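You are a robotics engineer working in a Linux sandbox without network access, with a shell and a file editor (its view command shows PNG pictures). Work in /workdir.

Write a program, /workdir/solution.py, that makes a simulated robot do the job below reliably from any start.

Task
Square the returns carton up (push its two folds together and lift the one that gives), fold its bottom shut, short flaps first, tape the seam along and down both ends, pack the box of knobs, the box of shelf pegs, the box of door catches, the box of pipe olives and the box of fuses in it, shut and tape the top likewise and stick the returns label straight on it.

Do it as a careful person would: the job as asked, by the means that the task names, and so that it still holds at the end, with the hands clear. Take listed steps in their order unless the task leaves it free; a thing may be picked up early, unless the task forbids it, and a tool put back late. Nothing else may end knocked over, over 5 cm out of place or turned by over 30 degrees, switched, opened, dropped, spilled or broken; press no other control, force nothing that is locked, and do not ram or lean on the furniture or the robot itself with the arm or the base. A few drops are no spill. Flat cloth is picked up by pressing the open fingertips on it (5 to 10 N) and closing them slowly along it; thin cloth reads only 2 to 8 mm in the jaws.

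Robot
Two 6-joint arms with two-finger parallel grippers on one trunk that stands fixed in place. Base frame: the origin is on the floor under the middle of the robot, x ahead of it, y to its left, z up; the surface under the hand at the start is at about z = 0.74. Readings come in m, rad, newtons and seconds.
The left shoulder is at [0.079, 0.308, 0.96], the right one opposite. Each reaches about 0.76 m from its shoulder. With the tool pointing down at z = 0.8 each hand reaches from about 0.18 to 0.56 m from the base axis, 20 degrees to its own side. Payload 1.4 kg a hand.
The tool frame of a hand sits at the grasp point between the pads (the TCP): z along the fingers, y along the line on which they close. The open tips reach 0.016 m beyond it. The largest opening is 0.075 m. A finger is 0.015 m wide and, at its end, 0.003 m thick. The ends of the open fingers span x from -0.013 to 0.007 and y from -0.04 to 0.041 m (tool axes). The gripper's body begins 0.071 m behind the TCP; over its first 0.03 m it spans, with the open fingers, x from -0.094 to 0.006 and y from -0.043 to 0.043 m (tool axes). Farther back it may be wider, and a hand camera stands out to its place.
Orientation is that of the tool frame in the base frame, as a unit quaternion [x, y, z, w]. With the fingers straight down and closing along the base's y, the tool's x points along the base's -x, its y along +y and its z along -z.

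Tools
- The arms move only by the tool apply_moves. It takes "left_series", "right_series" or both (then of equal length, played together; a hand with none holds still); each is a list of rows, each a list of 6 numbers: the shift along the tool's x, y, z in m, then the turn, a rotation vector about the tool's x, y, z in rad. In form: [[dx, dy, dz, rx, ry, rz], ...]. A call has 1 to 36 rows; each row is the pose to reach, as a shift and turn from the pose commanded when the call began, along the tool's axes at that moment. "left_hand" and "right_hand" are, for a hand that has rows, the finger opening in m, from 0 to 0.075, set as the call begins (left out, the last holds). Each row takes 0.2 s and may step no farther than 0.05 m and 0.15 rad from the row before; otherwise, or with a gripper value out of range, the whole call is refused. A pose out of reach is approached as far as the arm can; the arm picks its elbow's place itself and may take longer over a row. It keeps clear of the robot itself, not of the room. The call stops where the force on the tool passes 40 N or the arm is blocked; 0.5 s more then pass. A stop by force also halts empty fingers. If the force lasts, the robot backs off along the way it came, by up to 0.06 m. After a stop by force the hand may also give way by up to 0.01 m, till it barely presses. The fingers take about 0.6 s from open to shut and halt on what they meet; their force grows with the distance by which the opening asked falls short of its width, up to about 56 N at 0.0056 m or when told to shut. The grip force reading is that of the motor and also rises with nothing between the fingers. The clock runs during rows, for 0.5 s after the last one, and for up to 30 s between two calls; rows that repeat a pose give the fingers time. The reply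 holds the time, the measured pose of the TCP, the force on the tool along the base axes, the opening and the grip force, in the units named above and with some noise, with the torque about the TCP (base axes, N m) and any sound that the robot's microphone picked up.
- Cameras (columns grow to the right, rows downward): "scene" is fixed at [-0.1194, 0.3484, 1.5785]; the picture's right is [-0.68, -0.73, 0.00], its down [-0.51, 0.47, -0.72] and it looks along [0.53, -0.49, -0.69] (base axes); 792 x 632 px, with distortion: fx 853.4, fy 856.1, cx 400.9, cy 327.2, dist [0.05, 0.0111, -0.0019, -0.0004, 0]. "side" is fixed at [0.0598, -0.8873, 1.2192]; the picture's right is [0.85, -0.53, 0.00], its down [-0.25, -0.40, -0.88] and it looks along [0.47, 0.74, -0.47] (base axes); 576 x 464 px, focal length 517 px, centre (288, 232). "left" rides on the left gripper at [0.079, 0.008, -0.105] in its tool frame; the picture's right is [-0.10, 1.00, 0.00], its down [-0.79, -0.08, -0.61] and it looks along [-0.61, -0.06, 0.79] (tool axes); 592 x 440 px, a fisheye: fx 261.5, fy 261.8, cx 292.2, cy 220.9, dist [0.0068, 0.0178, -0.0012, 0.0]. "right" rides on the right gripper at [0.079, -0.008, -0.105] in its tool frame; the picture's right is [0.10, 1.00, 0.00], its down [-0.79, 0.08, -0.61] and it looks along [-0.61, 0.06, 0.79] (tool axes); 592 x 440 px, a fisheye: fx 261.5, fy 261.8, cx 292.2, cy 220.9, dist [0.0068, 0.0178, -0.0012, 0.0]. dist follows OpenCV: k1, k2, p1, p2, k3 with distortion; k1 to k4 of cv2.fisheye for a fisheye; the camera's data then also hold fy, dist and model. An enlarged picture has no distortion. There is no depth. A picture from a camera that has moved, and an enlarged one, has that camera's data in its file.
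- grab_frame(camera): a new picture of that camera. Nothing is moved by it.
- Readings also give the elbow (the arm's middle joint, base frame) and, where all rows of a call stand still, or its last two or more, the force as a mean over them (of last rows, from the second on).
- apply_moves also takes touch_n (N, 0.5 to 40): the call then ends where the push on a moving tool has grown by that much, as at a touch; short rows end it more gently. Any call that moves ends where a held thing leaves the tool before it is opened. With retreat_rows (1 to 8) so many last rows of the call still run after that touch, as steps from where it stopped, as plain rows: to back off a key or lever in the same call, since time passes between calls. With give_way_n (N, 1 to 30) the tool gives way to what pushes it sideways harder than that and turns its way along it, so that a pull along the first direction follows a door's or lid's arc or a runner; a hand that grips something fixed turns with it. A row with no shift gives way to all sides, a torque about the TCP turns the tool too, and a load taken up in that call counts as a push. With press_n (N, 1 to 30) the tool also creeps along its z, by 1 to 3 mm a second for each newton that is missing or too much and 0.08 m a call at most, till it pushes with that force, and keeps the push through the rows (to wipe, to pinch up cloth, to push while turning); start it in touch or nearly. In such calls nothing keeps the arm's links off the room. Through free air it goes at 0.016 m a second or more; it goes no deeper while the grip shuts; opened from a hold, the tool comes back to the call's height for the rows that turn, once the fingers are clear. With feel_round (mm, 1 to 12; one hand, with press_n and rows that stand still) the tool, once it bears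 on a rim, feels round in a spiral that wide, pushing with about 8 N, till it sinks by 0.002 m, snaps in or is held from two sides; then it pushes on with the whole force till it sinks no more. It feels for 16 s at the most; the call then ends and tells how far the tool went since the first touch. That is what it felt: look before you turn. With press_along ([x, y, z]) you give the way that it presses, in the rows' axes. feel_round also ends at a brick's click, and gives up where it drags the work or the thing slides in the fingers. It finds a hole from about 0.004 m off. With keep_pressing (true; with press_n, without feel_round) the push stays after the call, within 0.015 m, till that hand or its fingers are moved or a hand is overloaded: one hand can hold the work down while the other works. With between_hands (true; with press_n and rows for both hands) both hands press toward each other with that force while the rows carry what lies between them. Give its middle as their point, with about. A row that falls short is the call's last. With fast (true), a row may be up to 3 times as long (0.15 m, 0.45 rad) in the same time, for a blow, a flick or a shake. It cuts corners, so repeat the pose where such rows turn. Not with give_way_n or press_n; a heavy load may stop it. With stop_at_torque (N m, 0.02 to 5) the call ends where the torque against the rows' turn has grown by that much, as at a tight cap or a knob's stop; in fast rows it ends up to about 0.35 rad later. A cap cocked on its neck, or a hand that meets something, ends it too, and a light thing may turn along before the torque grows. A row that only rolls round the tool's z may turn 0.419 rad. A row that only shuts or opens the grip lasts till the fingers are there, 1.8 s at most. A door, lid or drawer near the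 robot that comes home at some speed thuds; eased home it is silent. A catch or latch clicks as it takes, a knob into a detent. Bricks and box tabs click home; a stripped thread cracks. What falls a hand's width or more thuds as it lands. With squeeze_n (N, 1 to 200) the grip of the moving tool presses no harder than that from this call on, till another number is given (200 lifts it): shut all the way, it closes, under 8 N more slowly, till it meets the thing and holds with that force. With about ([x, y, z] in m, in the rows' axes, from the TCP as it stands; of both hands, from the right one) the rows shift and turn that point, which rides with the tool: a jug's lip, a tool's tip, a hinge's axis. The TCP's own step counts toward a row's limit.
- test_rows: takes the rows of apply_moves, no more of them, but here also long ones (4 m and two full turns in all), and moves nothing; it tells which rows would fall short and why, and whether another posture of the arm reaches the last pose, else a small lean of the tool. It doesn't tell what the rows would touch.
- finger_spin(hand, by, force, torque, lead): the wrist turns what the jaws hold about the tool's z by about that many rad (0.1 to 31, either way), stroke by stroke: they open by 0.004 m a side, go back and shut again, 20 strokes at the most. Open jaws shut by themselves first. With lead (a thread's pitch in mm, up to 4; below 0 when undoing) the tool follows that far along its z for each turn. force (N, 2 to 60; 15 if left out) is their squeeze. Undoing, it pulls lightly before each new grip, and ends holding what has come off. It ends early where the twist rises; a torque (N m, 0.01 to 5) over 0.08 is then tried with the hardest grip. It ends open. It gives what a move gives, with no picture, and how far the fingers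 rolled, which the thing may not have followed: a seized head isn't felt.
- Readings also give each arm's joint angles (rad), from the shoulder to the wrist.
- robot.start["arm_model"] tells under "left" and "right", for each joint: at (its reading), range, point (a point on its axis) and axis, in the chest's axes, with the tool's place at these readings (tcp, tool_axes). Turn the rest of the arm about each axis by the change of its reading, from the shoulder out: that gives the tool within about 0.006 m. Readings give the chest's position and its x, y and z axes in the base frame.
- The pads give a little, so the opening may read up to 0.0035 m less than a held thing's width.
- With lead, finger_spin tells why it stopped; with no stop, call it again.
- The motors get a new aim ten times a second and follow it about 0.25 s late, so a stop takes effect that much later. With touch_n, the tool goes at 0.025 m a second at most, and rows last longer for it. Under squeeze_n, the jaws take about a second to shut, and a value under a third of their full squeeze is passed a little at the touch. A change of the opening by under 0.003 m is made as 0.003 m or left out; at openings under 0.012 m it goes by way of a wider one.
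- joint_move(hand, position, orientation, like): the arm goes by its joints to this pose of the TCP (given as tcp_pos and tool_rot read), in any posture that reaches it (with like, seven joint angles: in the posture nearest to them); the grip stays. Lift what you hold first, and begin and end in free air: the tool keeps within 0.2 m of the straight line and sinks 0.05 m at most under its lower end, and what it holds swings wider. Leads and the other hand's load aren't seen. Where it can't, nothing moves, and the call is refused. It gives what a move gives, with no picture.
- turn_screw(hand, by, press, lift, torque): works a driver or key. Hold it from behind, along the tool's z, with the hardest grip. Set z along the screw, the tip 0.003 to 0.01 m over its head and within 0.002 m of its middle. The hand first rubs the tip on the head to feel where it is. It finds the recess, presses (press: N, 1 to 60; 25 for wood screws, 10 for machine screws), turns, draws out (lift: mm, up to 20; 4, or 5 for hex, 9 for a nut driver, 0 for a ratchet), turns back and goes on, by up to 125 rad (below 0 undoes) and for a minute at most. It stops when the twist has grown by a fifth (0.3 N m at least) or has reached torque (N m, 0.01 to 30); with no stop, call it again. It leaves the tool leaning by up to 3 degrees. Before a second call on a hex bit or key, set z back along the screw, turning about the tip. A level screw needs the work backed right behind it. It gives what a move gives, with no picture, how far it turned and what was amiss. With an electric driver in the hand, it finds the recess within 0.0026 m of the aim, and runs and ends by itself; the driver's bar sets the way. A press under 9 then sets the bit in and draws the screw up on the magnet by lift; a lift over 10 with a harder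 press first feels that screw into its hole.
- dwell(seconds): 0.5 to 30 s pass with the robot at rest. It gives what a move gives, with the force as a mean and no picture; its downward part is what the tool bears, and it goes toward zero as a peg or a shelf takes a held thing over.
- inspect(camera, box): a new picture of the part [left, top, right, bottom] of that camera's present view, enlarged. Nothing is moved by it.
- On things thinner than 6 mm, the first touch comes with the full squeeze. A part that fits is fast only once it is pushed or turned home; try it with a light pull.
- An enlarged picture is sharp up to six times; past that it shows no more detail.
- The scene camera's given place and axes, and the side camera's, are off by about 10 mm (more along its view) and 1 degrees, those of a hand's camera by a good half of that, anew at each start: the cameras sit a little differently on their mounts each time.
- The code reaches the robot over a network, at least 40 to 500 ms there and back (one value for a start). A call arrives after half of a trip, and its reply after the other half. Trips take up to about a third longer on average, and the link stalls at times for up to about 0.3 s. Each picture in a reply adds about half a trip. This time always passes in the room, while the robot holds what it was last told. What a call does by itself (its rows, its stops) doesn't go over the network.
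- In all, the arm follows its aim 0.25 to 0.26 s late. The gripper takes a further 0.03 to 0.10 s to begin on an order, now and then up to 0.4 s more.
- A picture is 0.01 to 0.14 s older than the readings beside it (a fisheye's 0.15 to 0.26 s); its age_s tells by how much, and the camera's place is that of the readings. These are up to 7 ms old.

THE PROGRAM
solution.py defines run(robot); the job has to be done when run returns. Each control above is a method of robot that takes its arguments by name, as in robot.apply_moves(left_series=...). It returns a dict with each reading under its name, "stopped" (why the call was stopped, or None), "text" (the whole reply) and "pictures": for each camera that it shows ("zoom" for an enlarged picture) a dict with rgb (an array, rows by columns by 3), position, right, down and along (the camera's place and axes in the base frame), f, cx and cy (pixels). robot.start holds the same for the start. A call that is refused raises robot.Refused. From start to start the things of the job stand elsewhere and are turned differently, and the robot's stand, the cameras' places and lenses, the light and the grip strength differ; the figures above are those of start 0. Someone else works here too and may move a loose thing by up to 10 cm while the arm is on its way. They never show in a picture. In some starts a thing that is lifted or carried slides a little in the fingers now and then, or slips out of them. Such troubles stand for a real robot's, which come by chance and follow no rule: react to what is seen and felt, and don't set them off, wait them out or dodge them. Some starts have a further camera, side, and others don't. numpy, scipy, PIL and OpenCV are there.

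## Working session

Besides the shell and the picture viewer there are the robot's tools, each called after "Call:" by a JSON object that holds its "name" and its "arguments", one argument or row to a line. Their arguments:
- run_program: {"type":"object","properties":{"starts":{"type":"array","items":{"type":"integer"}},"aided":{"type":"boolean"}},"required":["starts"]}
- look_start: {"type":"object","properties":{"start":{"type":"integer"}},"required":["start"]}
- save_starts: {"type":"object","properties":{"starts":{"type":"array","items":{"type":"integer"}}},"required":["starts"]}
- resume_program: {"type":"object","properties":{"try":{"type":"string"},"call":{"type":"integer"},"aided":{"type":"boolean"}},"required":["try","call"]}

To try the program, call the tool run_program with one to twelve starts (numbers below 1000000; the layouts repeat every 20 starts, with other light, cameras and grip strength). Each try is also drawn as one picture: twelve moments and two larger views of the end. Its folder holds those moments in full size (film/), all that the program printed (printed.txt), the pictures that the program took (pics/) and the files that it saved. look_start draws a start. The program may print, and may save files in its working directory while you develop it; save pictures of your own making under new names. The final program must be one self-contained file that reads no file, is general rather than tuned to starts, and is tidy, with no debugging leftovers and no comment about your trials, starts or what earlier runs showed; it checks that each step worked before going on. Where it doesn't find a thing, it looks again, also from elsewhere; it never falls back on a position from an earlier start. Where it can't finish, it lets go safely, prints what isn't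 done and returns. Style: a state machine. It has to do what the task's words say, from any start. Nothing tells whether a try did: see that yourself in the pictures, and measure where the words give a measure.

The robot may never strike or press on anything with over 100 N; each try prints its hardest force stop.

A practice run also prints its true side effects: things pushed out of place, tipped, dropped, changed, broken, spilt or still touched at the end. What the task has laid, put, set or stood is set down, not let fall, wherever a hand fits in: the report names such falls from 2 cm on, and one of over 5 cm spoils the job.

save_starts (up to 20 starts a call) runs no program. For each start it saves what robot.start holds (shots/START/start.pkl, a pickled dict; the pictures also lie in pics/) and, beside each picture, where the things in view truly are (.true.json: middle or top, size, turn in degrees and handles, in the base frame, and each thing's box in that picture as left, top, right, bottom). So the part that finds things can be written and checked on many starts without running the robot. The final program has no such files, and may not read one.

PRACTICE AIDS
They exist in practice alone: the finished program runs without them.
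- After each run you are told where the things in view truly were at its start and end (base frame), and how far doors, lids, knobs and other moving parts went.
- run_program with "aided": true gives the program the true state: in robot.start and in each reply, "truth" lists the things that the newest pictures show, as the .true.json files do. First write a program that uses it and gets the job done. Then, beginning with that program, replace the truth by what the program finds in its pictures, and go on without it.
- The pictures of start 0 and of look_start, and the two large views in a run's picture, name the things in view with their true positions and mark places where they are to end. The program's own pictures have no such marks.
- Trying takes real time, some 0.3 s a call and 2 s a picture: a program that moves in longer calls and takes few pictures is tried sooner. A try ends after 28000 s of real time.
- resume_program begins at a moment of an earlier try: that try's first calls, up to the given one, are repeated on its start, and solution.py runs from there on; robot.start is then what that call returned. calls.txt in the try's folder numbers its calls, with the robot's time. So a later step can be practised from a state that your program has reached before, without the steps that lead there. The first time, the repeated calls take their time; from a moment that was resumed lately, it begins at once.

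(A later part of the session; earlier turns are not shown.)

View /workdir/tmp/a.png

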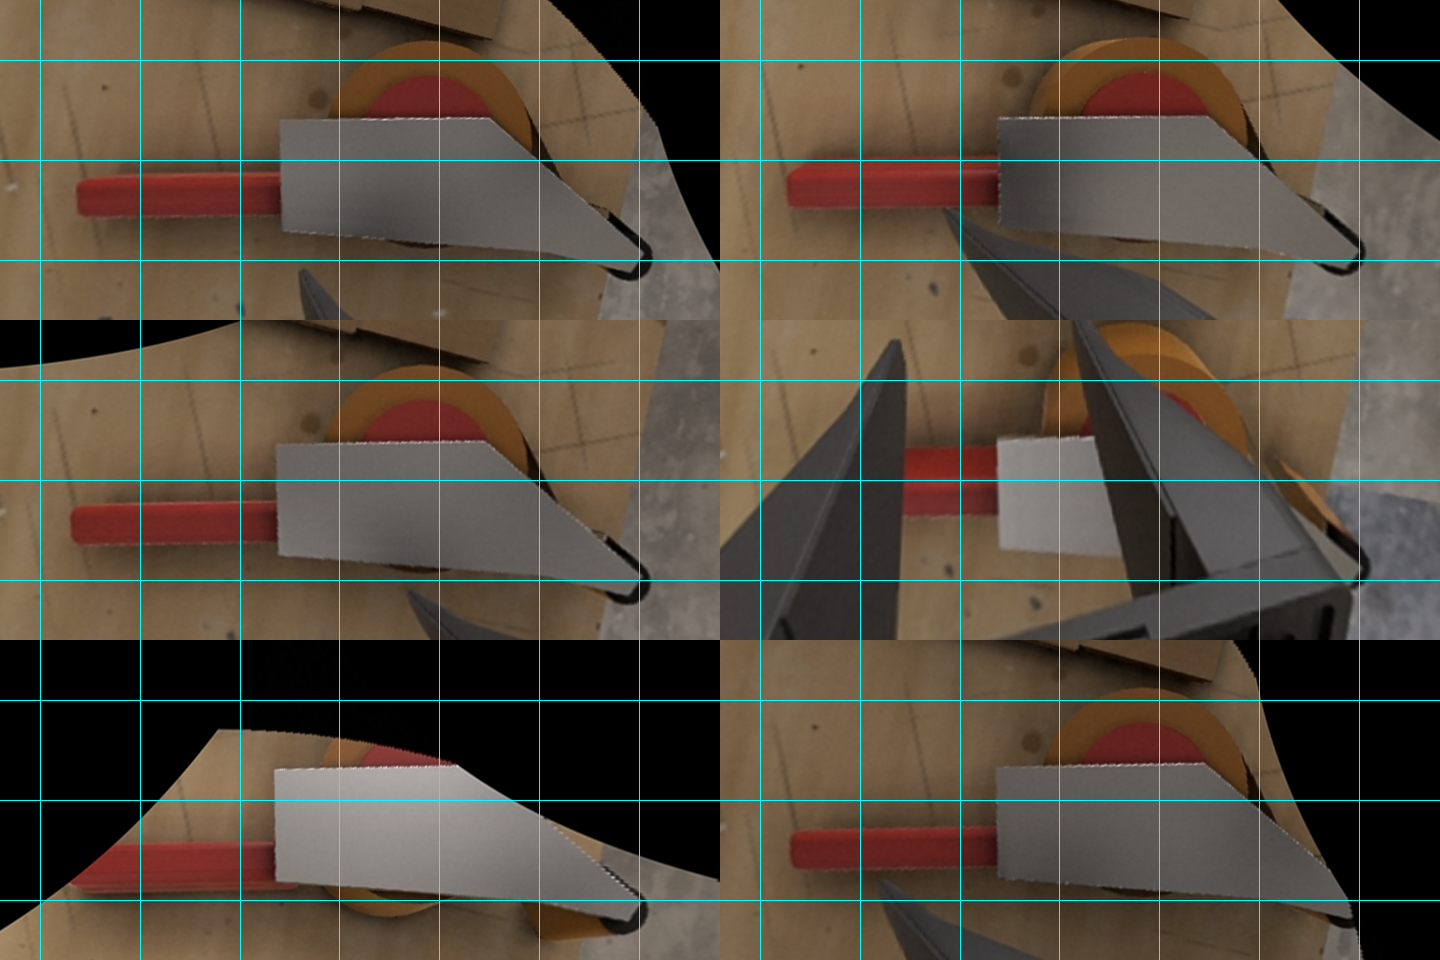

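```bash
cd /workdir && ls && wc -l src/*.py
```

```text
__pycache__
allmock.sh
bak
devlib.py
ed.py
exp
final.py
go.sh
last.sh
lib.py
m.py
mk.sh
mock.py
old
pics
py
runs
rv.py
see.sh
shots
smoke.py
solution.py
src
st.sh
start0
svall.sh
tmp
tools_montage.py
tr.sh
tv.sh
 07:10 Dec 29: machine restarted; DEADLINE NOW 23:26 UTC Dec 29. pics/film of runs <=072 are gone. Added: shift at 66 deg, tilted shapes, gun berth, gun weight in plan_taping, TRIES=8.
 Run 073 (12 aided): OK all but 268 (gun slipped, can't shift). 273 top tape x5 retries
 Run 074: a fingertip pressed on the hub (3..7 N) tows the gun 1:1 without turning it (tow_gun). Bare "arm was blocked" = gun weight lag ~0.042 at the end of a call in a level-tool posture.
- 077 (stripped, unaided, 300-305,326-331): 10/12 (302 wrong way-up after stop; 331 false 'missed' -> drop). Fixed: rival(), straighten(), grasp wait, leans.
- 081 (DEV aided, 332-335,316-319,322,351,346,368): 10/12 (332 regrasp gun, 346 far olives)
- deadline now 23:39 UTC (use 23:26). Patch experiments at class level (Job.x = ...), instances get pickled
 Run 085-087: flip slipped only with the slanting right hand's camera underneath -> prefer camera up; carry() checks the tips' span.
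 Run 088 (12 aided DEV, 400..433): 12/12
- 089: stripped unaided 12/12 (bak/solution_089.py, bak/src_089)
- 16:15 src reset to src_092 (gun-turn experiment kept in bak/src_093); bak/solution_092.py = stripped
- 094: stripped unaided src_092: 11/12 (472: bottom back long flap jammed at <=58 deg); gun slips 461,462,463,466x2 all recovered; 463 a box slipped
   316 src/a_geom.py
   115 src/b_room.py
   320 src/c_motion.py
   309 src/d_things.py
   260 src/e_sight.py
   210 src/f_eyes.py
   347 src/g_bench.py
   128 src/h_survey.py
   288 src/i_boxes.py
   617 src/j_carton.py
   418 src/k_tape.py
   129 src/l_label.py
   150 src/m_job.py
    84 src/z_dev.py
  3691 total
```

```bash
cd /workdir && diff -r bak/src_094 src; diff bak/src_092/j_carton.py src/j_carton.py
```

```text
diff -r bak/src_094/d_things.py src/d_things.py
72a73,74
> STEEL = Colour((3.9, 6), (-200, 200), (-1, 0.24))
> OVER = pose(HANDLE - 0.003 * Z, rot(X, math.pi)) @ pose(-HANDLE)
75a78
>     """The tape gun. It can be towed by a fingertip on its crown, so far behind the boss that stands there."""
79a83
>     upturned, crown, boss = False, HUB + 0.026 * Z, 0.022
83a88,90
>     def postures(self):
>         return [Gun(), UpturnedGun()]
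> 
102a110,135
> 
> 
> class UpturnedGun(Gun):
>     """The gun on its roll, with the side plate uppermost. Its frame is the gun's, turned over round the handle."""
>     heart, middle = HANDLE, at(OVER, GUN_MIDDLE)
>     upturned, crown, boss = True, at(OVER, (-0.11, 0.042, -GUN_HEIGHT)), 0.0
> 
>     def blocks(self):
>         plate = self.T @ OVER @ pose(-0.028 * Z)
>         return [*Gun.blocks(self.placed(self.T @ OVER)), block(plate @ pose((-0.126, 0.0435, 0)), 0.096, 0.047, 0.002),
>                 block(plate @ lying(-0.108, 0.023, 0, rad(-10)), 0.124, 0.03, 0.002)]
> 
>     def bounds(self):
>         return Gun.bounds(self.placed(self.T @ OVER))
> 
>     def balls(self):
>         balls = super().balls()
>         return np.column_stack([at(OVER, balls[:, :3]), balls[:, 3]])
> 
>     def seamless(self):
>         out = super().seamless()
>         out[3, [1, 2]] = out[4, [0, 1, 3]] = True
>         return out
> 
>     def likeness(self, inner, outer, part):
>         return np.where(part > 2, STEEL(inner) * (1 - STEEL(outer)), super().likeness(inner, outer, part))
411c411,412
<         rest, (down, twist) = max(0.43 * angle, 0), [(4, 0.3), (5, 0.45)][side % 2]
---
>         note("  bend", side, hand, deg(angle), round(score, 4))  # DEV
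>         rest, (down, twist) = max(0.72 * angle - 0.23, 0), [(4, 0.3), (5, 0.45)][side % 2]
443,445c444,446
<     def push_pair(self, pair, most, rest):
<         """Pushes two opposite flaps in together, to some angle (degrees), and lets them spring back."""
<         start = deg(min(self.carton.flaps[1, side] for side in pair)) - 12
---
>     def push_pair(self, pair, most, rest, push):
>         """Pushes two opposite flaps in together, to some angle (degrees), and lets them spring back. A flap that is
>         ahead stays so, lest the other one's push shove the carton away."""
446a448,449
>         start = self.least(pair) - 12
>         ahead = np.array([min(self.least([side]) - self.least(pair), 25) for side in sides.values()])
450a454
>             """The push leans toward a flap's edge, since a finger that lags tends to slide toward the crease."""
452,453c456,457
<                                times(force, axis(self.carton.flap(side, rad(row)), 1)))
<                     for (hand, side), row, force in zip(sides.items(), angles * np.ones((2, 1)), forces)}
---
>                                times(force, axis(self.carton.flap(side, rad(row - 2 * push)), 1)))
>                     for (hand, side), row, force in zip(sides.items(), angles, forces)}
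460c464,465
<         self.travel({hand: backed(path.poses[0], 0.045) for hand, path in fingers(vec(start)).items()}, dict.fromkeys(HANDS, 0))
---
>         aim = angle = start + ahead
>         self.travel({hand: backed(path.poses[0], 0.045) for hand, path in fingers(aim[:, None]).items()}, dict.fromkeys(HANDS, 0))
462,463c467,468
<         self.move(fingers(vec(start)))
<         aim, angle, forces = start, np.full(2, start), np.full(2, 4.0)
---
>         self.move(fingers(aim[:, None]))
>         forces = np.full(2, 4.0)
465c470
<             for _ in range(12):
---
>             for step in range(12):
467c472
<                 stalled = (aim == most) & (angle < before + 2) & ((angle > most - 10) | (forces > 7))
---
>                 stalled = (aim == most) & (angle < before + 2) & ((angle > most - 10) | (forces > push / 2 + 6))
470,471c475,477
<                 forces = np.clip(forces + 10 * rad(aim - angle - 4), 2, 10)
<                 angles = np.linspace(min(max(angle.min(), aim - 10), most), min(most, angle.min() + 30), 7)[1:]
---
>                 forces = np.clip(forces + 10 * rad(aim - angle - 4), push if step else 2, 10)
>                 behind = (angle - ahead).min()
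>                 angles = np.linspace(np.maximum(behind + ahead, aim - 10).clip(0, most), (behind + ahead + 30).clip(0, most), 7)[1:].T
473c479
<                 aim = angles[-1]
---
>                 aim = angles[:, -1]
500c506
<                 self.push_pair(SHORT, most, 0.59 * most)
---
>                 self.push_pair(SHORT, most, 0.59 * most, 2)
509c515,517
<                 self.bend(side, [58, 45])
---
>                 self.bend(side, [70, 58, 45])
>             elif self.least([side]) < 33 and self.tries[self.state] % 2:
>                 self.bend(side, [70, 64])
511c519
<             self.push_pair(LONG, 92, 52)
---
>             self.push_pair(LONG, 92, 52, 6.5)
```

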